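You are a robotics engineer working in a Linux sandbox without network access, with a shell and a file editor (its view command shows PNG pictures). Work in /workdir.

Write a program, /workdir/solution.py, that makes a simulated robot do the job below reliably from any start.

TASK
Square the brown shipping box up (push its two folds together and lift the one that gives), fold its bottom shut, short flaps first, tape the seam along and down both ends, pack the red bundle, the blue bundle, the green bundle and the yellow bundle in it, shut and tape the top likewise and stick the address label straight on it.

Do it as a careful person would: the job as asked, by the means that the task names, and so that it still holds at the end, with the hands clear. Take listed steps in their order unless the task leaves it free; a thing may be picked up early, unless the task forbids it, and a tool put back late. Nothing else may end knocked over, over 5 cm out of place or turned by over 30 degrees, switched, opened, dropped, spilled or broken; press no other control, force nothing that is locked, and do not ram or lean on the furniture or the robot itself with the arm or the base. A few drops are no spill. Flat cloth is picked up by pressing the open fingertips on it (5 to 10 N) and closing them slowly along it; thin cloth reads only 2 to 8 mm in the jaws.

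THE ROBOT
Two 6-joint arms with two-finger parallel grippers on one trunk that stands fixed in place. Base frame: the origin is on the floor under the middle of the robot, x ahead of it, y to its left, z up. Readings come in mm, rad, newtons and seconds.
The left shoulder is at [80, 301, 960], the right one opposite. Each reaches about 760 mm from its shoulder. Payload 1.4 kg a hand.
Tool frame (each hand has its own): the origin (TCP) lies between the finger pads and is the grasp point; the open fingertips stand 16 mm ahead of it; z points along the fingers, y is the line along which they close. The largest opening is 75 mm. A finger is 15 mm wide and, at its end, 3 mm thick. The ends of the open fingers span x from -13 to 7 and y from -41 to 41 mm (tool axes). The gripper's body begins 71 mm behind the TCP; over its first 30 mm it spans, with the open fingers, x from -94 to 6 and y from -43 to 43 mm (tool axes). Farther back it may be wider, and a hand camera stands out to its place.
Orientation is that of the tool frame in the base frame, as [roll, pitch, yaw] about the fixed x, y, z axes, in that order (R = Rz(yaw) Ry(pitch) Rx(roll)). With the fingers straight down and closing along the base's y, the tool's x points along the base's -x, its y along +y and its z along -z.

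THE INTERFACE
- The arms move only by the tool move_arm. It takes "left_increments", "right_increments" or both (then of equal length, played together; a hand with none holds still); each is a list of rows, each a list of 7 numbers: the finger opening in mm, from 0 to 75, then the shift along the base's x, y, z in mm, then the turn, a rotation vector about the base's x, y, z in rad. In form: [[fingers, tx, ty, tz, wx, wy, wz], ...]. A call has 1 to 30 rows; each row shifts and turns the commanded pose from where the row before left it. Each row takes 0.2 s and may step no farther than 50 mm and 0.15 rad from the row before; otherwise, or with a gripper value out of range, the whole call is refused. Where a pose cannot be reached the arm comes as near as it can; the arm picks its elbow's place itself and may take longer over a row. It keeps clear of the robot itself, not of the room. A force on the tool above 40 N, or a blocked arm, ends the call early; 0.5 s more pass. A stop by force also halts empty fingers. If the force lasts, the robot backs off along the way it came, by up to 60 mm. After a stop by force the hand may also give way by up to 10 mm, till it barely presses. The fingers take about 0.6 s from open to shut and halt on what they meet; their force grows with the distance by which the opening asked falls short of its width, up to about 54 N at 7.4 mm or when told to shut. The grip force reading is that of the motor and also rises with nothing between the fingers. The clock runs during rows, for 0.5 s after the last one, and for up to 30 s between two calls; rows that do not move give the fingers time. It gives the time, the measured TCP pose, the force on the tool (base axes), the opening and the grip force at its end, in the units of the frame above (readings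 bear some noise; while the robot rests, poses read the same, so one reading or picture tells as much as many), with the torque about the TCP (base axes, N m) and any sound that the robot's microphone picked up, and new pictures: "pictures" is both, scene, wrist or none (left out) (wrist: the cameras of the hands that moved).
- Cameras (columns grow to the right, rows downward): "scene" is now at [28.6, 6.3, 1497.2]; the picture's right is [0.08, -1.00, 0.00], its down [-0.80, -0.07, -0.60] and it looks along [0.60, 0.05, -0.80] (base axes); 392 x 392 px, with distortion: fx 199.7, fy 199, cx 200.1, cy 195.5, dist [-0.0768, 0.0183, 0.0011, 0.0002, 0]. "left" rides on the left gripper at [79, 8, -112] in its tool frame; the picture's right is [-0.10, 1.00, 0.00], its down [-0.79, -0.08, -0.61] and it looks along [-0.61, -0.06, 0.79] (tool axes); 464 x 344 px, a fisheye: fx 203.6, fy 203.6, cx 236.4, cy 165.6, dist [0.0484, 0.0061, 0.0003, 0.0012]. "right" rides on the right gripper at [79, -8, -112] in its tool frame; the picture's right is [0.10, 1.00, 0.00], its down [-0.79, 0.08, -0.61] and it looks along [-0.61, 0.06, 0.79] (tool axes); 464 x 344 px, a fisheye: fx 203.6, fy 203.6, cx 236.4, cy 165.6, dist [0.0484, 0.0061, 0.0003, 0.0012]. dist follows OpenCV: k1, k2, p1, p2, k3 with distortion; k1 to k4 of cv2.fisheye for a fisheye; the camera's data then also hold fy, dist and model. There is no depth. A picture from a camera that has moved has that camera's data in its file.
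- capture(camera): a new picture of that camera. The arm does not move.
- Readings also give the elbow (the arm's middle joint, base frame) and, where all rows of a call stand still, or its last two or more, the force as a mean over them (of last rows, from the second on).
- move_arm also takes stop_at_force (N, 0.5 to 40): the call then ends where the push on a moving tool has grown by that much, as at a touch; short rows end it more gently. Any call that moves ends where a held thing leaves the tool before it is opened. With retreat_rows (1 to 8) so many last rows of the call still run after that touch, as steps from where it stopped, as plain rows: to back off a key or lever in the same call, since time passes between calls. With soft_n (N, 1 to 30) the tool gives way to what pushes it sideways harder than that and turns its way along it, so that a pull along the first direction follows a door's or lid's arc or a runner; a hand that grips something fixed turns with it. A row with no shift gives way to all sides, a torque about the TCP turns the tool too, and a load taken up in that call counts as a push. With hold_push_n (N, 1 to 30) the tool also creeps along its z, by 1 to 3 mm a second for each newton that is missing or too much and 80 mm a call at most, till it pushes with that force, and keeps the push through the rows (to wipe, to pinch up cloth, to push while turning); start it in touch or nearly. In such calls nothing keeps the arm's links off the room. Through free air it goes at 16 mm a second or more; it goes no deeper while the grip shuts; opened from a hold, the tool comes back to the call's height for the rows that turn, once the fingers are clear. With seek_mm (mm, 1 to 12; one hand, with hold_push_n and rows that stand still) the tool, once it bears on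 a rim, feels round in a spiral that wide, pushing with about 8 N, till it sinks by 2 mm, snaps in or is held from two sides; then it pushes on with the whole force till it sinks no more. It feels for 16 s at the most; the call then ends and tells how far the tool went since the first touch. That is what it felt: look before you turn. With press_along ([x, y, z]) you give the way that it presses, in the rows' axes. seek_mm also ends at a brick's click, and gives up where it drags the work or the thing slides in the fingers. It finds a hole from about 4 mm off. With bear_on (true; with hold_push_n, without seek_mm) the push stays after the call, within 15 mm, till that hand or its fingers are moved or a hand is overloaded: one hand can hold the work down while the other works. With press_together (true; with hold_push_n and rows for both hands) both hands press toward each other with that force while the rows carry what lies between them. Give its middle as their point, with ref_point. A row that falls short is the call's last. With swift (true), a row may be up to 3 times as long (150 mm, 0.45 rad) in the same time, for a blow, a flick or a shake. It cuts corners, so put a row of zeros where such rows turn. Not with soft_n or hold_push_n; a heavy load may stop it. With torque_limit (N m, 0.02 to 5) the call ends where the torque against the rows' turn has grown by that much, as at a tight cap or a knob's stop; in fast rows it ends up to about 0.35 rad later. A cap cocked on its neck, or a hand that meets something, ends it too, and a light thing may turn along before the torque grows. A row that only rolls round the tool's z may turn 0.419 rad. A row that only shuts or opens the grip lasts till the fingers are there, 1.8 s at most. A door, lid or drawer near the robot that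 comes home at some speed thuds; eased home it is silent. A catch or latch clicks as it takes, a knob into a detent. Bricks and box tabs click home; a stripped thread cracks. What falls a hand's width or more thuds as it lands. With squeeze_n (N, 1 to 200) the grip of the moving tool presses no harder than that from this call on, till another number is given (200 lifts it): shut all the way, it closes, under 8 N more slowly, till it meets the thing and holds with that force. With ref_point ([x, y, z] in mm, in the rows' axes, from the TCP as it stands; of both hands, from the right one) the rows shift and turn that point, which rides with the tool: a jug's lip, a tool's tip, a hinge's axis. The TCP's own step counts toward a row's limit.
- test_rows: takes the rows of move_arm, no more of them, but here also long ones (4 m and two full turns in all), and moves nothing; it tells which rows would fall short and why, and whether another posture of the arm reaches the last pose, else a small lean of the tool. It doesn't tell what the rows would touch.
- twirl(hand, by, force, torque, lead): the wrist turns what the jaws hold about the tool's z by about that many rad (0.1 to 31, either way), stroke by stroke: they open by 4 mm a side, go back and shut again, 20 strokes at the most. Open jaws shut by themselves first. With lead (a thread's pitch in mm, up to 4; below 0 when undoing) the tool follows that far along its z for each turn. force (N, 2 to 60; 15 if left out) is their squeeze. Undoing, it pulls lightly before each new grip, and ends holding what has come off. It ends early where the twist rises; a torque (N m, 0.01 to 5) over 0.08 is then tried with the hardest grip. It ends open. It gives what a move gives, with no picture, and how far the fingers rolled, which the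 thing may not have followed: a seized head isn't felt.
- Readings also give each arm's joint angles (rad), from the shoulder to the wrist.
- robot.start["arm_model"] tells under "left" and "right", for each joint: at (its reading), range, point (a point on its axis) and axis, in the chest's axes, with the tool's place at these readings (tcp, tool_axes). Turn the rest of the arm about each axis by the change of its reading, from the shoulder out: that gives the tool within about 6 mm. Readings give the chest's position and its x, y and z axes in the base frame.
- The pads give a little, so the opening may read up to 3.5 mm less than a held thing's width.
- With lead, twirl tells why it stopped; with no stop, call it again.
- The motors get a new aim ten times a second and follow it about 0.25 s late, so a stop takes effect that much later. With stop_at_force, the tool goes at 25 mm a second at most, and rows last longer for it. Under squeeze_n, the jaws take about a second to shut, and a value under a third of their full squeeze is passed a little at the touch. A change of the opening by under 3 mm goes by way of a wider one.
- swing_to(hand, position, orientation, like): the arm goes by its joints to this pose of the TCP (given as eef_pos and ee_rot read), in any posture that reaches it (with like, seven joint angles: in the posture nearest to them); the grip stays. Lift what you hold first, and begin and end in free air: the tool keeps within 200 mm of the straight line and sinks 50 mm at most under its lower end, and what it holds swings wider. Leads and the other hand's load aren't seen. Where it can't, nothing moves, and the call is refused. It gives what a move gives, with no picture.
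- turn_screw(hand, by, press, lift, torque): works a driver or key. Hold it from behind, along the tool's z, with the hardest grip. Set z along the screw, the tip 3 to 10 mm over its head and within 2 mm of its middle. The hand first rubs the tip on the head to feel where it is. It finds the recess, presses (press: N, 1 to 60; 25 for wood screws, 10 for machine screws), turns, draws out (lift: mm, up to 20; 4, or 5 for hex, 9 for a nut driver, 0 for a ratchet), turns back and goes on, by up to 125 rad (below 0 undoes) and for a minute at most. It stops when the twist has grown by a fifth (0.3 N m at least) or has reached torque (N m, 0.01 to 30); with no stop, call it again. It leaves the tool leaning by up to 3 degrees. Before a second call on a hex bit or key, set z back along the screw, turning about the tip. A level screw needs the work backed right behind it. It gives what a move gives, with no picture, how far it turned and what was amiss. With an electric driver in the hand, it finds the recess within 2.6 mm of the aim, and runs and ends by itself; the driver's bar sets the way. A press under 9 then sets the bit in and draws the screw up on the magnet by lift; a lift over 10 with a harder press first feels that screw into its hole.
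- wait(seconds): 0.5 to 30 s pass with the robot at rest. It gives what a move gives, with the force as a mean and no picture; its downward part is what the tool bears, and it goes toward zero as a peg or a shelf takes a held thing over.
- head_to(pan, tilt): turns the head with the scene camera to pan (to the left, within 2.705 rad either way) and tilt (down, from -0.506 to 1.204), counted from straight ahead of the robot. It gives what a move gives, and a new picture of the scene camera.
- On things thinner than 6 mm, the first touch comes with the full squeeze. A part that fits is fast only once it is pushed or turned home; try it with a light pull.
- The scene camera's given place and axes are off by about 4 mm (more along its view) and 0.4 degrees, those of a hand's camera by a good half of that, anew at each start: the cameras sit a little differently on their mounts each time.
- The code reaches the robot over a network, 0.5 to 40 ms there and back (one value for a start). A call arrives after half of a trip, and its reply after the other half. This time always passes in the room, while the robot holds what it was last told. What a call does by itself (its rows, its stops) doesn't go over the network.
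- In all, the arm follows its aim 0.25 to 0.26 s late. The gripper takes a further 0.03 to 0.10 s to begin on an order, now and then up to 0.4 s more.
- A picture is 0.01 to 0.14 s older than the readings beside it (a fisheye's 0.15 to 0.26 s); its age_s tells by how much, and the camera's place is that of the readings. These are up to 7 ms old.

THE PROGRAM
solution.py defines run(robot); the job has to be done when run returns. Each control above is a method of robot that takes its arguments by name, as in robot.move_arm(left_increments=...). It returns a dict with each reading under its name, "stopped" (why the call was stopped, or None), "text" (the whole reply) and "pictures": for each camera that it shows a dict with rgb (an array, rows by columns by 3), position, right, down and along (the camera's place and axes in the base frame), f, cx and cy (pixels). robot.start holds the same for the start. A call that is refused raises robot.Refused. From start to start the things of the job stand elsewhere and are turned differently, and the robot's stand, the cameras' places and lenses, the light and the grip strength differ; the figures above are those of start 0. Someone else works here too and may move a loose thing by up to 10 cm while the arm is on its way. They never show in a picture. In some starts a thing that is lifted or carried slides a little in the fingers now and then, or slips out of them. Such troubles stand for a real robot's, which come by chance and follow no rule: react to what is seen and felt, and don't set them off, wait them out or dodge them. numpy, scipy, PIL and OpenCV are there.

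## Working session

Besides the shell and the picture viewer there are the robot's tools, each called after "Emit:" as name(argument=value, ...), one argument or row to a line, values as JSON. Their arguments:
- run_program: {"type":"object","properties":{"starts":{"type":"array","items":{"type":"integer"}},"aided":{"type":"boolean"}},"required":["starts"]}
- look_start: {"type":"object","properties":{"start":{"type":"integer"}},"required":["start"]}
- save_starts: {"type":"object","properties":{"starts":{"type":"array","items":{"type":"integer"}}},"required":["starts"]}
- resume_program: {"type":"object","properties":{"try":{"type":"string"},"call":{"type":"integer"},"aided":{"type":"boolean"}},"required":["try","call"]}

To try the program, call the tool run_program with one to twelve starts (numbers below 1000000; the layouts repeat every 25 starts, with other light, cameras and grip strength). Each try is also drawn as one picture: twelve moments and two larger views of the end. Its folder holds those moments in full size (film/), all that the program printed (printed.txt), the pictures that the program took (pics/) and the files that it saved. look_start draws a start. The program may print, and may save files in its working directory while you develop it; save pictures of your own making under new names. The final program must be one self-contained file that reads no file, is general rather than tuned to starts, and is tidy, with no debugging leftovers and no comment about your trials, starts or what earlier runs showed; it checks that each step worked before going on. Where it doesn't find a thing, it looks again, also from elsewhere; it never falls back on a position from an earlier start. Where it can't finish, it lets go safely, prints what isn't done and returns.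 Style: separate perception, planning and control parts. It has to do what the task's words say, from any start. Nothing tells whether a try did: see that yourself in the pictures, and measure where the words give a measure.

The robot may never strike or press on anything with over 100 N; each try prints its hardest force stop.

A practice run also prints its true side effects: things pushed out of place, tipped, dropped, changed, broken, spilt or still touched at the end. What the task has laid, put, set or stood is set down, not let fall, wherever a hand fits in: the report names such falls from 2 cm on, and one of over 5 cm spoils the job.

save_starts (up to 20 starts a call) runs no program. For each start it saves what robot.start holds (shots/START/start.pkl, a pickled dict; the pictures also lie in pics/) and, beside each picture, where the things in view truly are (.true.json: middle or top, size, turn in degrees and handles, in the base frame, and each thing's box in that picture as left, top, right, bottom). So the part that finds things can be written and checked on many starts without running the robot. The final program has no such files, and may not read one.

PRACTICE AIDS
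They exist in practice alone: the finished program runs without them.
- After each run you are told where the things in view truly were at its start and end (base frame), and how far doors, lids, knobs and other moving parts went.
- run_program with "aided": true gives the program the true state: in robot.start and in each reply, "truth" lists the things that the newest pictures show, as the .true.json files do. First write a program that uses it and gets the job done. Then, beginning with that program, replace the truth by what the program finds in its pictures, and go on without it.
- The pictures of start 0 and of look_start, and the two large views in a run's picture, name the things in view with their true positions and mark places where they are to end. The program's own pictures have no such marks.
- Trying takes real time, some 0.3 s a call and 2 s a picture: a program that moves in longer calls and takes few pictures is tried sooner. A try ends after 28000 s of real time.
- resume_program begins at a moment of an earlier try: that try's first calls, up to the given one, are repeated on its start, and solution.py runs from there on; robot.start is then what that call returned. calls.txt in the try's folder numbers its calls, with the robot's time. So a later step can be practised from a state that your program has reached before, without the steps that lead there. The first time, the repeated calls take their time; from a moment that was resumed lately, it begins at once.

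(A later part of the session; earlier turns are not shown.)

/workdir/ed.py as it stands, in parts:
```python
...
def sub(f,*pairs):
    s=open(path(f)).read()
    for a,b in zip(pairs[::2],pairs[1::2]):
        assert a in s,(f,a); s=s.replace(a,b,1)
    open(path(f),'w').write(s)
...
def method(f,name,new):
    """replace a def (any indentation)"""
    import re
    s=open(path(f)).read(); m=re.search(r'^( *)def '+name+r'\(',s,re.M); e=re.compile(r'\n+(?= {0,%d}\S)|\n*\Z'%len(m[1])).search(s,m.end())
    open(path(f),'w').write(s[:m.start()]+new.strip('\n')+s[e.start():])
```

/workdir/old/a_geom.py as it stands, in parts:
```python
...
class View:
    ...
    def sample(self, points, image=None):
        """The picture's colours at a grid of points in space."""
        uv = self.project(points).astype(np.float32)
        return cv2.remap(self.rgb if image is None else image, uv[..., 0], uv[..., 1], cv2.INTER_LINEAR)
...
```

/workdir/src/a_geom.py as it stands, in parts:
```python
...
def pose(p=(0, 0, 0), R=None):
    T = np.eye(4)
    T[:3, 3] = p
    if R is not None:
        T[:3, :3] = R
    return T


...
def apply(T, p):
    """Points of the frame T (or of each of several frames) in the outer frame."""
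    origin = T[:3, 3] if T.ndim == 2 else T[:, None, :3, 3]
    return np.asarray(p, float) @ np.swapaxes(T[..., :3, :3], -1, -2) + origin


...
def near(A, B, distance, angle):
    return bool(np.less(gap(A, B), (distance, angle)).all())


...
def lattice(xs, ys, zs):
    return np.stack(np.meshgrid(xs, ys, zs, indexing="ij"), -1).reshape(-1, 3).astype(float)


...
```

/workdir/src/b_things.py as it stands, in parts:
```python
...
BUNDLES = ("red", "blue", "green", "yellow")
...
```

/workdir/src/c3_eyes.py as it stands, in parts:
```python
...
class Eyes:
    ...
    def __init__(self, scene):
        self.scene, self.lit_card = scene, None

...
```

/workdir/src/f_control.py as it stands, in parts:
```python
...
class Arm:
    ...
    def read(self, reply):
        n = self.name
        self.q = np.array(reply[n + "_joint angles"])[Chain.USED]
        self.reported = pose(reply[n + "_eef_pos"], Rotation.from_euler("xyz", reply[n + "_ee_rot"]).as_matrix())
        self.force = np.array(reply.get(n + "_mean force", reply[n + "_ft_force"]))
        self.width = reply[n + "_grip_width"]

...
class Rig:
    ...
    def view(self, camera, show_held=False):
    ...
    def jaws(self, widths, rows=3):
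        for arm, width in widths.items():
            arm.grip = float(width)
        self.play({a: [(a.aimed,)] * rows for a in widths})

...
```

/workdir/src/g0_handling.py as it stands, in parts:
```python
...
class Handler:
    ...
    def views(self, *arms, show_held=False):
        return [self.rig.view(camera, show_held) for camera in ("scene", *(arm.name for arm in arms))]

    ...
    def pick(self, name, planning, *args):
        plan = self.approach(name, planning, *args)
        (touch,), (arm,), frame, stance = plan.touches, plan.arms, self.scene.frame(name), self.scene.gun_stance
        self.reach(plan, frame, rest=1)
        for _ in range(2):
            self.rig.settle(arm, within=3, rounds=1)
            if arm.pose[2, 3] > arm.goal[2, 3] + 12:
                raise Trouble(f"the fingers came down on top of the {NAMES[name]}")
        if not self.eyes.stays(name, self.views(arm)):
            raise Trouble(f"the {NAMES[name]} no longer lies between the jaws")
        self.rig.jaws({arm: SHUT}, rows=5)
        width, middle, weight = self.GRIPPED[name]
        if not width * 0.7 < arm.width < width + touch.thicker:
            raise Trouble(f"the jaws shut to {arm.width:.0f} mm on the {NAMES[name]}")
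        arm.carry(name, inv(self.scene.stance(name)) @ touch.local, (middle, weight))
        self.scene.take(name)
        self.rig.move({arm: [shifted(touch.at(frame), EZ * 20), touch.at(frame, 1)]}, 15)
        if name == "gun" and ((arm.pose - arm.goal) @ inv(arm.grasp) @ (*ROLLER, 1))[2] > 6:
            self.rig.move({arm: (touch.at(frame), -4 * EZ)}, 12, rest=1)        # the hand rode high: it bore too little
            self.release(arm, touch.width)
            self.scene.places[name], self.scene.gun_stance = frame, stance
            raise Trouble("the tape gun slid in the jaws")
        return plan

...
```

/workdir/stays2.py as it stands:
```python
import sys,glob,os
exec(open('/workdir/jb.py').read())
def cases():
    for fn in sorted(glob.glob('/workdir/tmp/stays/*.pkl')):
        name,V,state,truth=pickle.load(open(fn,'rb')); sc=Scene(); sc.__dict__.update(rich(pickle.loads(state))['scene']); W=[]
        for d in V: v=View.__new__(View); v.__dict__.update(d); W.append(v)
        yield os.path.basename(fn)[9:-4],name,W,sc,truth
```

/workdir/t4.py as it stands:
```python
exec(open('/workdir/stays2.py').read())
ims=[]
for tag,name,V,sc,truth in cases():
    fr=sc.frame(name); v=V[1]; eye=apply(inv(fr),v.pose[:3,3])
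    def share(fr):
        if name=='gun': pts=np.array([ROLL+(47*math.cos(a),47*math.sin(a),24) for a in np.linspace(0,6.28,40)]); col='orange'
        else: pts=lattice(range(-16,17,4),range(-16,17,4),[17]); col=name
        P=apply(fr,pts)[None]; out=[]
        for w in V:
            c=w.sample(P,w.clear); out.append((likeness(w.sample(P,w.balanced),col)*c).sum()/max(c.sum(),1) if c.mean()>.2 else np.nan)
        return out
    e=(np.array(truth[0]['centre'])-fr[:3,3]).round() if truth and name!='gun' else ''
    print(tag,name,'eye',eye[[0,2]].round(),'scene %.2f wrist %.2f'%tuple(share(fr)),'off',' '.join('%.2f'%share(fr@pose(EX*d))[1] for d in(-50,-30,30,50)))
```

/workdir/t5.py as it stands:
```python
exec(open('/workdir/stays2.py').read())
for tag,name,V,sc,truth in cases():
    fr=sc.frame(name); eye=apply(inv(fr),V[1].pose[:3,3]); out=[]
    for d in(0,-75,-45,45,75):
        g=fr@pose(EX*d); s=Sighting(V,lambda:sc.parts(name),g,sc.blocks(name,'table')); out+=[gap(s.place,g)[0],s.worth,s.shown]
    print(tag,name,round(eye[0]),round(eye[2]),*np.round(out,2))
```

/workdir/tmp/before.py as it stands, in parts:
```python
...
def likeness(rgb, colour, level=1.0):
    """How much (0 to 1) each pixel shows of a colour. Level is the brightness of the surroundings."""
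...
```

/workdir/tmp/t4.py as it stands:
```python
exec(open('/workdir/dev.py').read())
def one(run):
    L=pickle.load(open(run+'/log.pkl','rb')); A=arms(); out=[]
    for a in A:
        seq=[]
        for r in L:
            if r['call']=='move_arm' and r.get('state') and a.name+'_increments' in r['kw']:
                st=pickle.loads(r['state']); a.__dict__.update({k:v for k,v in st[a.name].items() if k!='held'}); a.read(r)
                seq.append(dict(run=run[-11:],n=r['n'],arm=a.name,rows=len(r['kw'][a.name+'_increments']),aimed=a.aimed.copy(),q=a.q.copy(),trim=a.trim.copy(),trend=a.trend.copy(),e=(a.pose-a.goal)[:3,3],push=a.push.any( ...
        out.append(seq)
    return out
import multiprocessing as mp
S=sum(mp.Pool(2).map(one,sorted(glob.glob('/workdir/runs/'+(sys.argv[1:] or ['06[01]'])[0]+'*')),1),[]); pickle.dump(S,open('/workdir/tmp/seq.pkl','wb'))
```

```bash
cd /workdir && cat ed.py; python3 t4.py | awk '{print}' | grep gun | head -70; python3 t5.py | grep gun | head -70
```

```text
import glob
def path(f): return glob.glob('/workdir/src/'+f+'*')[0] if '/' not in f else '/workdir/'+f
def sub(f,*pairs):
    s=open(path(f)).read()
    for a,b in zip(pairs[::2],pairs[1::2]):
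        assert a in s,(f,a); s=s.replace(a,b,1)
    open(path(f),'w').write(s)
def span(f,a,b,new):
    """replace from a up to (not including) b"""
    s=open(path(f)).read(); i=s.index(a); j=s.index(b,i+1) if b else len(s); open(path(f),'w').write(s[:i]+new+s[j:])
def method(f,name,new):
    """replace a def (any indentation)"""
    import re
    s=open(path(f)).read(); m=re.search(r'^( *)def '+name+r'\(',s,re.M); e=re.compile(r'\n+(?= {0,%d}\S)|\n*\Z'%len(m[1])).search(s,m.end())
    open(path(f),'w').write(s[:m.start()]+new.strip('\n')+s[e.start():])
110_200 gun eye [ 96. 112.] scene 0.75 wrist 0.57 off 0.18 0.29 0.00 nan
110_46 gun eye [-71.  79.] scene 0.75 wrist nan off 0.15 nan nan nan
110_549 gun eye [ 97. 104.] scene nan wrist 0.64 off 0.08 0.13 0.00 nan
110_658 gun eye [-87.  51.] scene nan wrist 0.27 off 0.54 0.69 0.32 0.38
112_234 gun eye [-50. 110.] scene 0.70 wrist nan off nan nan nan nan
112_255 gun eye [ 99. 118.] scene 0.98 wrist 0.70 off 0.07 0.21 0.00 nan
112_323 gun eye [-50. 112.] scene nan wrist nan off nan nan nan nan
112_604 gun eye [ 96. 121.] scene nan wrist 0.64 off 0.10 0.17 0.00 nan
112_717 gun eye [-48. 109.] scene nan wrist nan off nan nan nan nan
131_227 gun eye [ 99. 108.] scene nan wrist 0.65 off 0.11 0.14 0.00 nan
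131_45 gun eye [-110.   52.] scene 0.70 wrist 0.30 off 0.53 0.50 0.29 0.33
131_537 gun eye [ 99. 112.] scene nan wrist 0.66 off 0.10 0.18 0.00 nan
131_650 gun eye [-74.  78.] scene nan wrist nan off 0.63 nan nan nan
28_181 gun eye [ 99. 115.] scene 0.84 wrist 0.58 off 0.11 0.27 0.00 nan
28_48 gun eye [-91.  50.] scene 0.97 wrist 0.21 off 0.41 0.50 0.33 0.30
38_181 gun eye [100. 113.] scene 0.93 wrist 0.58 off 0.11 0.24 0.03 nan
38_47 gun eye [-52. 112.] scene 0.99 wrist nan off nan nan nan nan
38_522 gun eye [102. 119.] scene nan wrist 0.62 off 0.09 0.15 0.08 nan
38_635 gun eye [-78.  85.] scene nan wrist nan off 0.58 nan nan nan
40_255 gun eye [101. 116.] scene 0.93 wrist 0.41 off 0.11 0.24 0.05 nan
40_317 gun eye [-50. 109.] scene 1.00 wrist nan off nan nan nan nan
40_45 gun eye [-51. 110.] scene 0.92 wrist nan off nan nan nan nan
40_574 gun eye [101. 117.] scene 0.93 wrist 0.40 off 0.10 0.24 0.03 nan
40_686 gun eye [-51. 108.] scene nan wrist nan off nan nan nan nan
45_212 gun eye [101. 124.] scene nan wrist 0.67 off 0.09 0.15 0.08 nan
45_48 gun eye [-53. 116.] scene 0.91 wrist nan off nan nan nan nan
45_525 gun eye [ 98. 125.] scene nan wrist 0.64 off 0.06 0.12 0.08 nan
45_639 gun eye [-111.    7.] scene nan wrist 0.00 off 0.00 0.00 0.00 0.00
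47_228 gun eye [ 96. 122.] scene nan wrist 0.59 off 0.09 0.13 0.00 nan
47_288 gun eye [-52. 114.] scene nan wrist nan off nan nan nan nan
47_46 gun eye [-50. 111.] scene 0.82 wrist nan off nan nan nan nan
47_553 gun eye [ 99. 121.] scene nan wrist 0.56 off 0.10 0.17 0.08 nan
47_626 gun eye [-76.  88.] scene nan wrist nan off nan nan nan nan
51_205 gun eye [-94.  53.] scene 0.41 wrist 0.27 off 0.64 0.38 0.09 0.00
51_226 gun eye [ 98. 117.] scene nan wrist 0.45 off 0.10 0.16 0.00 nan
51_282 gun eye [-93.  53.] scene nan wrist 0.51 off 0.61 0.63 0.32 0.26
51_47 gun eye [-92.  52.] scene 0.31 wrist 0.49 off 0.59 0.67 0.36 0.33
51_592 gun eye [-96.  52.] scene 0.44 wrist 0.05 off 0.68 0.11 0.09 0.00
51_613 gun eye [100. 117.] scene nan wrist 0.42 off 0.10 0.16 0.08 nan
51_726 gun eye [-50. 108.] scene nan wrist nan off nan nan nan nan
58_279 gun eye [ 93. 109.] scene nan wrist 0.77 off 0.14 0.11 nan nan
58_46 gun eye [-72.  82.] scene 0.88 wrist nan off nan nan nan nan
58_602 gun eye [ 93. 112.] scene nan wrist 0.78 off 0.14 0.12 nan nan
58_727 gun eye [-45. 104.] scene nan wrist nan off nan nan nan nan
71_215 gun eye [ 96. 120.] scene 0.85 wrist 0.82 off 0.18 0.30 0.00 nan
71_276 gun eye [-73.  86.] scene 0.73 wrist nan off nan nan nan nan
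71_46 gun eye [-74.  86.] scene 0.47 wrist nan off nan nan nan nan
71_629 gun eye [ 97. 119.] scene 0.82 wrist 0.88 off 0.14 0.30 0.00 nan
71_744 gun eye [-75.  87.] scene 0.77 wrist nan off nan nan nan nan
79_221 gun eye [ 99. 117.] scene 0.68 wrist 0.46 off 0.11 0.20 0.00 nan
79_279 gun eye [-108.    7.] scene 0.73 wrist 0.00 off 0.00 0.00 0.00 0.00
79_44 gun eye [-52. 108.] scene 0.29 wrist nan off nan nan nan nan
79_637 gun eye [100. 119.] scene 0.65 wrist 0.49 off 0.08 0.20 0.00 nan
79_754 gun eye [-94.  52.] scene 0.73 wrist 0.15 off 0.33 0.43 0.34 0.23
110_200 gun 96 112 4.29 0.59 0.64 144.71 0.0 0.05 46.36 0.61 0.66 20.98 0.25 0.87 7.4 0.31 0.91
110_46 gun -71 79 3.22 0.77 0.82 77.11 0.72 0.69 47.62 0.74 0.75 45.2 0.77 0.78 74.29 0.76 0.74
110_549 gun 97 104 1.83 0.54 0.33 28.46 0.27 0.45 43.15 0.62 0.7 35.96 0.48 0.34 21.56 0.5 0.49
110_658 gun -87 51 7.78 0.76 0.78 81.8 0.74 0.72 52.15 0.74 0.74 34.47 0.8 0.78 61.88 0.77 0.74
112_234 gun -50 110 1.95 0.78 0.64 74.07 0.74 0.38 44.09 0.75 0.49 45.05 0.79 0.57 49.82 0.68 0.44
112_255 gun 99 118 2.04 0.66 0.43 24.15 0.33 0.47 43.72 0.64 0.74 43.77 0.36 0.31 7.32 0.4 0.45
112_323 gun -50 112 2.71 0.81 0.67 78.53 0.76 0.4 48.53 0.77 0.51 38.13 0.86 0.65 67.76 0.85 0.58
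112_604 gun 96 121 5.21 0.62 0.4 25.94 0.29 0.54 46.18 0.59 0.71 25.81 0.24 0.26 2.63 0.45 0.42
112_717 gun -48 109 4.41 0.84 0.62 80.92 0.79 0.35 52.45 0.8 0.46 34.23 0.87 0.61 35.87 0.86 0.55
131_227 gun 99 108 2.53 0.67 0.37 31.05 0.31 0.45 43.23 0.71 0.75 37.54 0.43 0.32 9.45 0.54 0.48
131_45 gun -110 52 1.87 0.74 0.72 73.21 0.71 0.69 45.81 0.72 0.7 44.2 0.76 0.73 17.0 0.19 0.77
131_537 gun 99 112 1.66 0.68 0.38 25.5 0.31 0.49 42.92 0.72 0.72 38.53 0.37 0.29 9.4 0.57 0.47
131_650 gun -74 78 2.3 0.85 0.78 77.71 0.82 0.66 47.02 0.83 0.72 44.7 0.85 0.74 75.79 0.84 0.68
28_181 gun 99 115 2.63 0.64 0.69 66.42 0.1 0.24 45.5 0.64 0.71 43.71 0.64 0.69 73.8 0.66 0.7
28_48 gun -91 50 3.02 0.78 0.84 76.52 0.75 0.8 48.02 0.76 0.82 41.89 0.8 0.85 71.2 0.82 0.85
38_181 gun 100 113 0.92 0.63 0.71 175.16 0.0 0.0 46.46 0.63 0.81 44.16 0.64 0.71 10.76 0.34 0.87
38_47 gun -52 112 0.61 0.76 0.68 74.42 0.71 0.45 44.92 0.74 0.56 43.39 0.79 0.64 74.48 0.78 0.58
38_522 gun 102 119 1.16 0.63 0.44 31.35 0.29 0.45 44.99 0.61 0.87 24.81 0.3 0.25 5.13 0.55 0.43
38_635 gun -78 85 2.0 0.81 0.79 76.5 0.77 0.67 46.1 0.79 0.73 45.5 0.81 0.75 78.9 0.81 0.7
40_255 gun 101 116 1.38 0.61 0.72 168.33 0.0 0.01 43.68 0.57 0.72 45.3 0.61 0.72 4.63 0.31 0.88
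40_317 gun -50 109 0.0 0.67 0.69 69.74 0.69 0.56 40.06 0.69 0.56 49.09 0.75 0.65 77.58 0.75 0.59
40_45 gun -51 110 1.51 0.71 0.7 73.61 0.7 0.45 43.92 0.71 0.57 46.48 0.76 0.63 75.89 0.74 0.58
40_574 gun 101 117 2.0 0.59 0.72 176.24 0.0 0.01 43.86 0.54 0.72 46.23 0.59 0.71 6.52 0.28 0.91
40_686 gun -51 108 1.46 0.78 0.69 76.43 0.74 0.45 45.84 0.76 0.56 43.26 0.8 0.64 35.58 0.76 0.61
45_212 gun 101 124 4.23 0.64 0.45 29.03 0.31 0.47 45.37 0.62 0.81 28.57 0.29 0.24 6.51 0.52 0.42
45_48 gun -53 116 2.47 0.77 0.66 73.71 0.73 0.44 43.13 0.75 0.55 44.81 0.81 0.64 73.9 0.79 0.59
45_525 gun 98 125 3.16 0.65 0.43 22.75 0.28 0.53 46.13 0.64 0.73 33.5 0.36 0.3 5.57 0.51 0.42
45_639 gun -111 7 7.26 0.84 0.71 76.88 0.79 0.68 7.48 0.28 0.67 42.86 0.85 0.69 73.76 0.85 0.68
47_228 gun 96 122 4.93 0.53 0.42 25.8 0.25 0.47 44.8 0.51 0.74 21.1 0.27 0.26 4.0 0.48 0.41
47_288 gun -52 114 4.97 0.71 0.67 78.41 0.73 0.4 48.21 0.74 0.51 40.01 0.82 0.6 68.82 0.81 0.54
47_46 gun -50 111 0.86 0.68 0.62 74.93 0.7 0.38 45.24 0.7 0.48 45.67 0.79 0.56 76.45 0.79 0.49
47_553 gun 99 121 4.44 0.55 0.43 38.65 0.19 0.34 43.6 0.53 0.77 37.66 0.37 0.3 6.17 0.48 0.44
47_626 gun -76 88 2.66 0.84 0.75 75.21 0.78 0.62 44.42 0.81 0.69 38.6 0.84 0.73 69.7 0.82 0.68
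51_205 gun -94 53 2.57 0.67 0.84 77.88 0.66 0.79 49.35 0.66 0.8 43.27 0.7 0.85 70.67 0.72 0.83
51_226 gun 98 117 5.65 0.48 0.37 63.9 0.11 0.28 45.93 0.51 0.66 42.36 0.46 0.51 71.57 0.53 0.66
51_282 gun -93 53 0.5 0.8 0.84 75.0 0.76 0.79 44.8 0.78 0.81 43.9 0.85 0.84 74.5 0.84 0.81
51_47 gun -92 52 4.28 0.73 0.82 78.82 0.69 0.78 48.87 0.71 0.8 39.12 0.78 0.82 70.85 0.76 0.79
51_592 gun -96 52 1.96 0.68 0.78 74.29 0.67 0.71 44.88 0.67 0.74 45.45 0.71 0.79 73.28 0.74 0.77
51_613 gun 100 117 5.26 0.49 0.42 61.96 0.1 0.28 46.93 0.51 0.69 7.72 0.22 0.29 67.9 0.52 0.65
51_726 gun -50 108 0.34 0.63 0.7 84.71 0.58 0.44 44.74 0.62 0.58 44.4 0.69 0.71 66.49 0.79 0.68
58_279 gun 93 109 1.89 0.63 0.31 23.57 0.35 0.55 46.34 0.73 0.62 21.27 0.44 0.29 1.6 0.64 0.48
58_46 gun -72 82 1.64 0.82 0.75 72.85 0.77 0.62 44.63 0.78 0.7 47.59 0.83 0.78 76.99 0.82 0.73
58_602 gun 93 112 0.13 0.68 0.33 25.16 0.35 0.54 45.83 0.73 0.59 17.48 0.45 0.3 7.4 0.64 0.49
58_727 gun -45 104 0.71 0.88 0.61 77.6 0.86 0.35 46.81 0.87 0.47 41.7 0.89 0.55 72.3 0.9 0.46
71_215 gun 96 120 2.21 0.75 0.73 59.95 0.13 0.23 46.64 0.8 0.73 44.01 0.75 0.72 8.1 0.34 0.85
71_276 gun -73 86 3.89 0.79 0.73 67.83 0.75 0.68 38.33 0.76 0.68 51.0 0.8 0.75 79.7 0.8 0.7
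71_46 gun -74 86 1.12 0.79 0.77 75.24 0.73 0.63 46.42 0.76 0.7 45.7 0.82 0.76 73.7 0.81 0.72
71_629 gun 97 119 1.24 0.78 0.72 49.05 0.18 0.25 43.5 0.82 0.76 46.0 0.77 0.72 3.39 0.34 0.85
71_744 gun -75 87 0.54 0.77 0.78 69.81 0.72 0.71 39.71 0.73 0.71 48.5 0.8 0.75 77.8 0.79 0.72
79_221 gun 99 117 0.83 0.66 0.71 133.65 0.0 0.07 44.21 0.69 0.72 54.37 0.36 0.53 21.5 0.39 0.54
79_279 gun -108 7 2.61 0.7 0.69 49.13 0.18 0.57 44.93 0.69 0.68 42.79 0.73 0.69 72.0 0.76 0.69
79_44 gun -52 108 1.1 0.78 0.7 75.43 0.73 0.46 45.45 0.74 0.57 44.71 0.79 0.65 74.39 0.79 0.59
79_637 gun 100 119 0.94 0.67 0.7 114.18 0.0 0.06 43.76 0.7 0.71 49.95 0.34 0.59 19.76 0.37 0.6
79_754 gun -94 52 1.5 0.73 0.77 10.52 0.28 0.38 45.12 0.7 0.75 42.0 0.78 0.77 71.5 0.77 0.73
```

```bash
cd /workdir && cat src/f_control.py
```

```text
# ============================================================================
# Control
# ============================================================================
class Arm:
    """One arm: its calibrated kinematics, its readings and what it was last told."""
    FLEX = np.radians([0, 0.055, 0.02, 0.45, 0, 0])      # unsensed bending, rad per N m
    PLAY = np.radians([0, 0, 0, 0, 0.3, 0.45])           # play that a load takes up
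    LAG = vec(5, 7, 10, 10, 11, 10) / 1000               # how far friction lets a joint trail,
    LOAD_LAG = vec(1.5, 1.5, 1.5, 6, 6, 6) / 1000        # and by how much more for each N m
    DROOP = vec(0, 2, 5, 0, 0, 0) / 1000
    STIFFNESS = vec(80, 80, 80, 10, 10, 10)              # N m per rad

    def __init__(self, name, model, reply):
        self.name = name
        self.side = 1 if name == "left" else -1
        self.chain = Chain(model, np.array(reply["chest position"]))
        self.offsets, self.shift, self.mount = np.zeros(6), np.zeros(3), np.eye(4)
        self.carry(None)
        self.push_point = TIP
        self.trim = np.zeros(6)
        self.read(reply)
        self.grip = min(self.width, OPEN)
        self.rebase()

    def read(self, reply):
        n = self.name
        self.q = np.array(reply[n + "_joint angles"])[Chain.USED]
        self.reported = pose(reply[n + "_eef_pos"], Rotation.from_euler("xyz", reply[n + "_ee_rot"]).as_matrix())
        self.force = np.array(reply.get(n + "_mean force", reply[n + "_ft_force"]))
        self.width = reply[n + "_grip_width"]

    def carry(self, thing, grasp=None, load=None):
        """Note what the hand holds: its name, the tool's pose in its frame, and its middle and weight."""
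        self.thing, self.grasp = thing, grasp
        self.held = [part.at(inv(grasp)) for part in PARTS[thing]] if thing else []
        self.load = load and (apply(inv(grasp), load[0]), load[1])

    @property
    def idle(self):
        return not (self.thing or self.push.any())

    @property
    def burdened(self):
        return bool(self.load) and self.load[1] > 2

    def rebase(self):
        """Take the arm's aim to be where it now stands."""
        self.aimed, self.trend = self.q.copy(), np.zeros(6)
        self.push = self.pushing = EASE     # force to exert, in base axes, and how far it has been built up
        self.told = self.chain.forward(self.q)[0]

    def torques(self, q, own=True):
        T, points, axes = self.chain.forward(q)
        weights = [((T @ (*self.load[0], 1))[..., :3], self.load[1], 6)] if self.load else []
        if own:
            weights += [((T @ (-40, 0, -110, 1))[..., :3], 8.8, 6), (points[..., 4, :], 3.9, 4),
                        (points[..., 3, :], 5.9, 3), (points[..., 2, :], 12.8, 2)]
        torque = np.zeros(np.shape(q))
        for place, newtons, joints in weights:
            lever = (place[..., None, :] - points) / 1000
            torque += newtons * (lever[..., 0] * axes[..., 1] - lever[..., 1] * axes[..., 0]) * (np.arange(6) < joints)
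        return torque

    def sag(self, q):
        torque = self.torques(q)
        return self.FLEX * torque + self.PLAY * np.tanh(torque / 0.1)

    def yielding(self, q, arrived):
        """How far beyond q the motors have to aim in order to get there, or to stay once friction helps."""
        T, points, axes = self.chain.forward(q)
        pushing = np.cross(axes, apply(T, self.push_point) - points) @ self.pushing / 1000
        bearing_up = pushing - self.torques(q, own=False)
        trend = -0.6 * np.tanh(bearing_up / 0.2) if arrived else self.trend
        friction = (self.LAG + self.LOAD_LAG * np.abs(pushing - self.torques(q))) * trend
        return self.trim - self.DROOP + friction + bearing_up / self.STIFFNESS

    def pose_at(self, q):
        return pose(self.shift) @ self.chain.forward(q + self.offsets + self.sag(q))[0]

    @property
    def pose(self):
        return self.pose_at(self.q)

    @property
    def goal(self):
        return self.pose_at(self.aimed)

    def solve(self, T, rough=False):
        """Joint readings that put the true tool at T; out of range if there are none."""
        q = self.chain.inverse(pose(-self.shift) @ T) - self.offsets
        return q if rough else q - self.sag(q)

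    def nearest(self, T):
        return self.chain.within(self.solve(T), 0.08)

    def outline(self, track, width=None, held=None):
        """Middles and radii of balls that outline the arm, the hand and what it holds, for each posture."""
        T, points, axes = self.chain.forward(track + self.offsets + self.sag(track))
        local = np.vstack([hand_outline(round(self.width if width is None else width)),
                           *(p.filling() for p in (self.held if held is None else held))])
        middles = np.concatenate([limb_outline(points, axes, self.chain.sense), apply(T, local)], -2)
        return middles + self.shift, np.r_[LIMB_RADII, np.zeros(len(local))]

    def row(self, q, push=None, arrived=False):
        """The next row of a move, so that the joints come to rest at q."""
        if push is not None:
            self.push = push
        self.trend = np.clip(self.trend + (q - self.aimed) / 0.006, -1, 1)
        self.trim = self.trim * math.exp(-np.abs(q - self.aimed).max() / 0.5)
        self.aimed = q
        change = self.push - self.pushing
        self.pushing = self.pushing + change * min(1, 3.0 / max(np.linalg.norm(change), 0.1))
        ahead = self.chain.within(q + self.yielding(q, arrived), 0.015)
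        T, before = self.chain.forward(ahead)[0], self.told
        far, turn = gap(before, T)
        self.told = T = blend(before, T, min(1, 49 / max(far, 1), 0.147 / max(turn, 0.01)))
        return [float(v) for v in (min(self.grip, OPEN), *(T[:3, 3] - before[:3, 3]),
                                   *rotvec(T[:3, :3] @ before[:3, :3].T))]


class Rig:
    """Both arms and the cameras, in true (calibrated) coordinates."""

    def __init__(self, robot, scene):
        self.robot, self.scene = robot, scene
        self.arms = {h: Arm(h, robot.start["arm_model"][h], robot.start) for h in HANDS}
        self.left, self.right = self.arms["left"], self.arms["right"]
        self.head_mount = np.eye(4)
        self.reply, self.heard, self.adrift, self.rested = robot.start, "", set(), True

    def note(self, reply):
        self.heard += str(reply.get("heard") or "")
        if "left_eef_pos" in reply:
            self.reply = reply
            for arm in self.arms.values():
                arm.read(reply)
        return reply

    def adopt(self, calibration):
        self.head_mount = calibration.error(calibration.result("scene"))
        for name, arm in self.arms.items():
            arm.offsets, arm.shift, mount = np.split(calibration.result(name), (6, 9))
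            arm.mount = calibration.error(mount)

    def turn_head(self, pan):
        self.note(self.robot.head_to(pan=pan, tilt=0.99))
        self.wait(0.5)

    def view(self, camera, show_held=False):
        if camera != "scene" and not self.rested:       # its pictures come late, and would show the arm still swinging
            self.wait(0.5)
        view = View(self.note(self.robot.capture(camera=camera))["pictures"][camera], camera)
        if camera == "scene":
            view.pose = view.nominal @ self.head_mount
        else:
            arm = self.arms[camera]
            view.q, view.nominal = arm.q + arm.sag(arm.q), inv(arm.reported) @ view.pose
            view.pose = arm.pose @ view.nominal @ arm.mount
        for arm in self.arms.values():
            view.hide(*arm.outline(arm.q, held=() if show_held else None))
        return view

    def play(self, tracks, rest=0):
        """Run tracks ({arm: [(joints, push), ...]}) together."""
        count = max(len(t) for t in tracks.values()) + rest
        for first in range(0, count, 28):
            part = {a: [t[min(i, len(t) - 1)] for i in range(first, min(first + 28, count))] for a, t in tracks.items()}
            stopped, aims = self.send(part)
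            if stopped and "blocked;" in stopped and any(a.burdened for a in self.arms.values()):
                stopped, _ = self.send({arm: [end] * 6 for arm, end in aims.items()})   # its sag may pass for a block
            if stopped:
                raise Trouble(f"the robot stopped a move ({stopped})")

    def send(self, tracks):
        """One call. Tells why it was stopped, if it was, and where the arms were to end."""
        rows = {arm: [arm.row(*stop) for stop in track] for arm, track in tracks.items()}
        if any(arm.burdened for arm in tracks):
            for arm in tracks:
                rows[arm] += [arm.row(arm.aimed), arm.row(arm.aimed, arrived=arm.burdened)]
        aims = {arm: (arm.aimed, arm.push) for arm in self.arms.values()}
        try:
            reply = self.note(self.robot.move_arm(**{a.name + "_increments": r for a, r in rows.items()}))
        except self.robot.Refused as refusal:
            reply = {"stopped": f"refused: {refusal}"}
        self.rested = False
        stopped = reply["stopped"] or ("out of reach" if "hand out of reach" in reply["text"] else None)
        if stopped:
            self.adrift = set(self.arms.values())
            for arm in self.adrift:
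                if f"({arm.name} hand): the held thing left" in stopped:
                    arm.carry(None)
                arm.rebase()
        return stopped, aims

    def anchor(self):
        """Rows count from the robot's commanded pose, which a stop leaves uncertain: set it outright."""
        for arm in sorted(self.adrift, key=lambda a: a.side):
            with suppress(self.robot.Refused):
                turn = Rotation.from_matrix(arm.told[:3, :3]).as_euler("xyz")
                reply = self.robot.swing_to(hand=arm.name, position=arm.told[:3, 3].tolist(), orientation=turn.tolist(),
                                            like=list(self.reply[arm.name + "_joint angles"]))
                if not self.note(reply)["stopped"]:
                    self.adrift.remove(arm)

    def move(self, paths, step=30.0, rest=0):
        """Straight lines through {arm: stop or stops}, by step mm a row. A stop is a pose or (pose, push)."""
        stops = {a: [(a.goal, a.push)] for a in paths}
        for arm, path in paths.items():
            for stop in path if isinstance(path, list) else [path]:
                stops[arm].append(stop if isinstance(stop, tuple) else (stop, stops[arm][-1][1]))
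        tracks = {a: [] for a in paths}
        for k in range(1, max(len(p) for p in stops.values())):
            legs = {a: (*p[min(k - 1, len(p) - 1)], *p[min(k, len(p) - 1)]) for a, p in stops.items()}
            far, turn, harder = np.max([(*gap(A, B), np.linalg.norm(b - a)) for A, a, B, b in legs.values()], axis=0)
            count = max(1, math.ceil(max(far / step, turn / min(0.12, step / 200), harder / 3)))
            for arm, (A, push_a, B, push_b) in legs.items():
                for s in np.arange(1, count + 1) / count:
                    q = arm.solve(blend(A, B, s))
                    if arm.chain.slack(q) < -0.1:
                        raise Trouble(f"the {arm.name} arm can't reach {B[:3, 3].round()}")
                    tracks[arm].append((arm.chain.within(q), (1 - s) * push_a + s * push_b))
        self.play(tracks, rest)

    def withdraw(self, arm, *shifts):
        """Stop pushing, and go through places shifted from here, or as near to them as the joints allow."""
        way = [arm.pose_at(arm.nearest(shifted(arm.goal, shift))) for shift in shifts]
        self.move({arm: [(arm.goal, EASE), *way]}, 20)

    def travel(self, goals, without=()):
        """Go to tool poses ({arm: pose}) by a way that touches nothing."""
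        self.anchor()
        ends = {arm: arm.solve(T) for arm, T in goals.items() if not near(arm.goal, T, 1, 0.01)}
        for arm, q in ends.items():
            if arm.chain.slack(q) < -0.05:
                raise NoRoom(f"the {arm.name} arm can't reach {goals[arm][:3, 3].round()}")
        for stage in routes((self.left, self.right), ends, self.scene.blocks(*without)):
            self.play({arm: list(zip(track[1:])) for arm, track in stage.items()}, rest=1)

    def jaws(self, widths, rows=3):
        for arm, width in widths.items():
            arm.grip = float(width)
        self.play({a: [(a.aimed,)] * rows for a in widths})

    def press(self, pushes, rest=1):
        """Change the pushes ({arm: force}) on the spot."""
        self.move({arm: (arm.goal, push) for arm, push in pushes.items()}, rest=rest)

    def wait(self, seconds):
        self.note(self.robot.wait(seconds=seconds))
        self.rested = True

    def settle(self, *arms, within=2.0, rounds=2):
        """In free air: take out what the arms still lie off their goals."""
        for _ in range(rounds):
            off = [a for a in arms if max(np.multiply(gap(a.pose, a.goal), (1, 120))) > within]
            if not off:
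                return
            for arm in off:
                arm.trim = arm.trim + 0.8 * (arm.aimed - arm.q)
            self.play({a: [(a.aimed,)] for a in off})
```

```bash
cd /workdir && cat > /tmp/e.py <<'EOF'
exec(open('/workdir/ed.py').read())
method('c3','stays','''
    def stays(self, name, view):
        """Whether a bundle's band is still between the jaws. If it was found here once more, that counts for more."""
        frame, doubted = self.scene.frame(name), self.doubted
        band = apply(frame, lattice(range(-16, 17, 4), range(-16, 17, 4), [17]))[None]
        clear = view.sample(band, view.clear)
        if view.pose[2, 3] < frame[2, 3] + 55 or clear.mean() < 0.2 or any(near(frame, T, 15, 0.2) for T in doubted):
            return True
        if np.average(likeness(view.sample(band, view.balanced), name), weights=clear) > 0.42:
            return True
        doubted.append(frame)
        return False
''')
sub('c3','self.scene, self.lit_card = scene, None','self.scene, self.lit_card, self.doubted = scene, None, []')
sub('g0','if not self.eyes.stays(name, self.views(arm)):','if name in BUNDLES and not self.eyes.stays(name, self.rig.view(arm.name)):')
EOF
python3 /tmp/e.py; awk 'length>120' src/*.py; grep -n "stays" exp/*.py fake*.py | head; grep -n "def near" -A8 src/a_geom.py; grep -n "def put" -A14 src/b_things.py; python3 t4.py | grep -v gun | awk '{print $1,$2,$5,$6,$7,$9,$10,$11,$12,$13,$14,$15}' | sort -k8 | head -90 | column -c 200
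```

```text
fake_eyes.py:44:job.eyes.stays=lambda *a:True
108:def near(A, B, distance, angle):
109-    return bool(np.less(gap(A, B), (distance, angle)).all())
110-
111-
112-def wrap(a, period=360.0):
113-    return (a + period / 2) % period - period / 2
114-
115-
116-def lattice(xs, ys, zs):
188:    def put(self, name, place):
189-        if name == "box":
190-            self.box = (self.box or FLAT_BOX).changed(foot=place)
191-        else:
192-            self.places[name] = place
193-
194-    def take(self, name):
195-        del self.places[name]
196-        if name == "gun":
197-            self.gun_stance = None
198-
199-    def on_table(self, place):
200-        return self.only("table")[0].distance(vec(*place[:2, 3], TABLE)) < 90
201-
202-    def only(self, *names):bash: column: command not found
```

```bash
cd /workdir && cat exp/j.py; cat mk.py; cat part.sh; cat trace.py
```

```text
_sh=Eyes.shear
def _s(e,*a):
    r=_sh(e,*a); print(f'[{PROXY.n}] shear {r:.0f}',angles()); return r
Eyes.shear=_s
def main(P):
    jobrun(P,FIRST,LAST,after=lambda job,k:k>1 and snap(str(k)))
_tp=Eyes.tape
def _t(e,*a):
    r=_tp(*a); print(f'[{PROXY.n}] tape',''.join('.#'[int(x)] for x in r)); return r
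Eyes.tape=_t
def inspect(job):
    box=job.scene.box
    for x,z,t in ((-190,100,-15),(-185,110,-10),(-180,120,-5),(-200,100,-25),(-175,125,0)):
        T=box.foot@pose((x,0,z),ry(t)@DOWN)
        with suppress(NoRoom):
            job.rig.travel({job.left:T}); job.rig.view('left'); PROXY.log[-1]['tag']='wall'; job.park(job.left); return print('inspected',x,z,t)
def main(P):
    job=jobrun(P,FIRST,LAST,after=lambda job,k:k>1 and snap(str(k)))
    if 0: inspect(job)
TRIES=4
_ff=Eyes.find_fallen_gun
def _ff2(e,v):
    r=_ff(e,v); T=PROXY.truth.get('blue tape gun',{})
    print(f'[{PROXY.n}] stance',e.scene.gun_stance,r and round(r.worth,2),r and (r.place@e.scene.stance('gun'))[:3,3].round(),'true',T.get('handles'),T.get('tilt')); return r
Eyes.find_fallen_gun=_ff2
# usage: mk.py exp/file.py [try call]   -> builds solution.py (dev build)
import sys,glob,pickle,base64
src=''.join(open(f).read() for f in sorted(glob.glob('/workdir/src/*.py')))
st,n0='',0
if len(sys.argv)>2:
    d=sorted(glob.glob(f'/workdir/runs/{sys.argv[2]}*'))[0]; n0=int(sys.argv[3])
    st=base64.b64encode([r for r in pickle.load(open(d+'/log.pkl','rb')) if r['n']==n0][0]['state']).decode()
s=src+open('/workdir/exp/model.py').read()+f'FIRST={int((sys.argv+[0]*3)[4])}\nLAST={int((sys.argv+[99]*5)[5])}\nN0={n0}\nSTATE={st!r}\n'+open('/workdir/exp/harness.py').read()+open(sys.argv[1]).read()
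compile(s,'solution.py','exec'); open('/workdir/solution.py','w').write(s)
# part.sh RUN STEP [width]: that step's printed lines
sed -n "/^== $2 /,/^== $(($2+1)) /p" runs/$1/out.txt | grep -v "File\|^    \|stops so far\|heard: rip\|! stopped" | sed 's/  */ /g' | cut -c1-${3:-150}
# trace.py RUN A B : hand poses, errors and forces per call
exec(open('/workdir/dev.py').read())
L=pickle.load(open(rundir(sys.argv[1])+'/log.pkl','rb')); A=arms(); I=lambda v:'('+' '.join('%.0f'%x for x in v)+')'
for r in L:
    if int(sys.argv[2])<=r['n']<=int(sys.argv[3]) and r['call'] in('move_arm','wait') and r.get('state'):
        st=pickle.loads(r['state']); o=[]
        for a in A:
            if a.name+'_increments' in r['kw'] or r['call']=='wait' or os.environ.get('BOTH'):
                a.__dict__.update({k:v for k,v in st[a.name].items() if k!='held'}); a.read(r)
                o.append(f"{a.name[0]}{I(a.pose[:3,3])} e{I((a.pose-a.goal)[:3,3])} r{I(rotvec(a.pose[:3,:3]@a.goal[:3,:3].T)*57.3)} P{I(a.pushing)} F{I(a.force)} w{a.width:.0f}"+(f' q{I(np.degrees(a.q))}' if len(sys.argv)>4 else ''))
        print(r['n'],f"t{r['time']:.0f}",*o,r.get('heard') or '')
```

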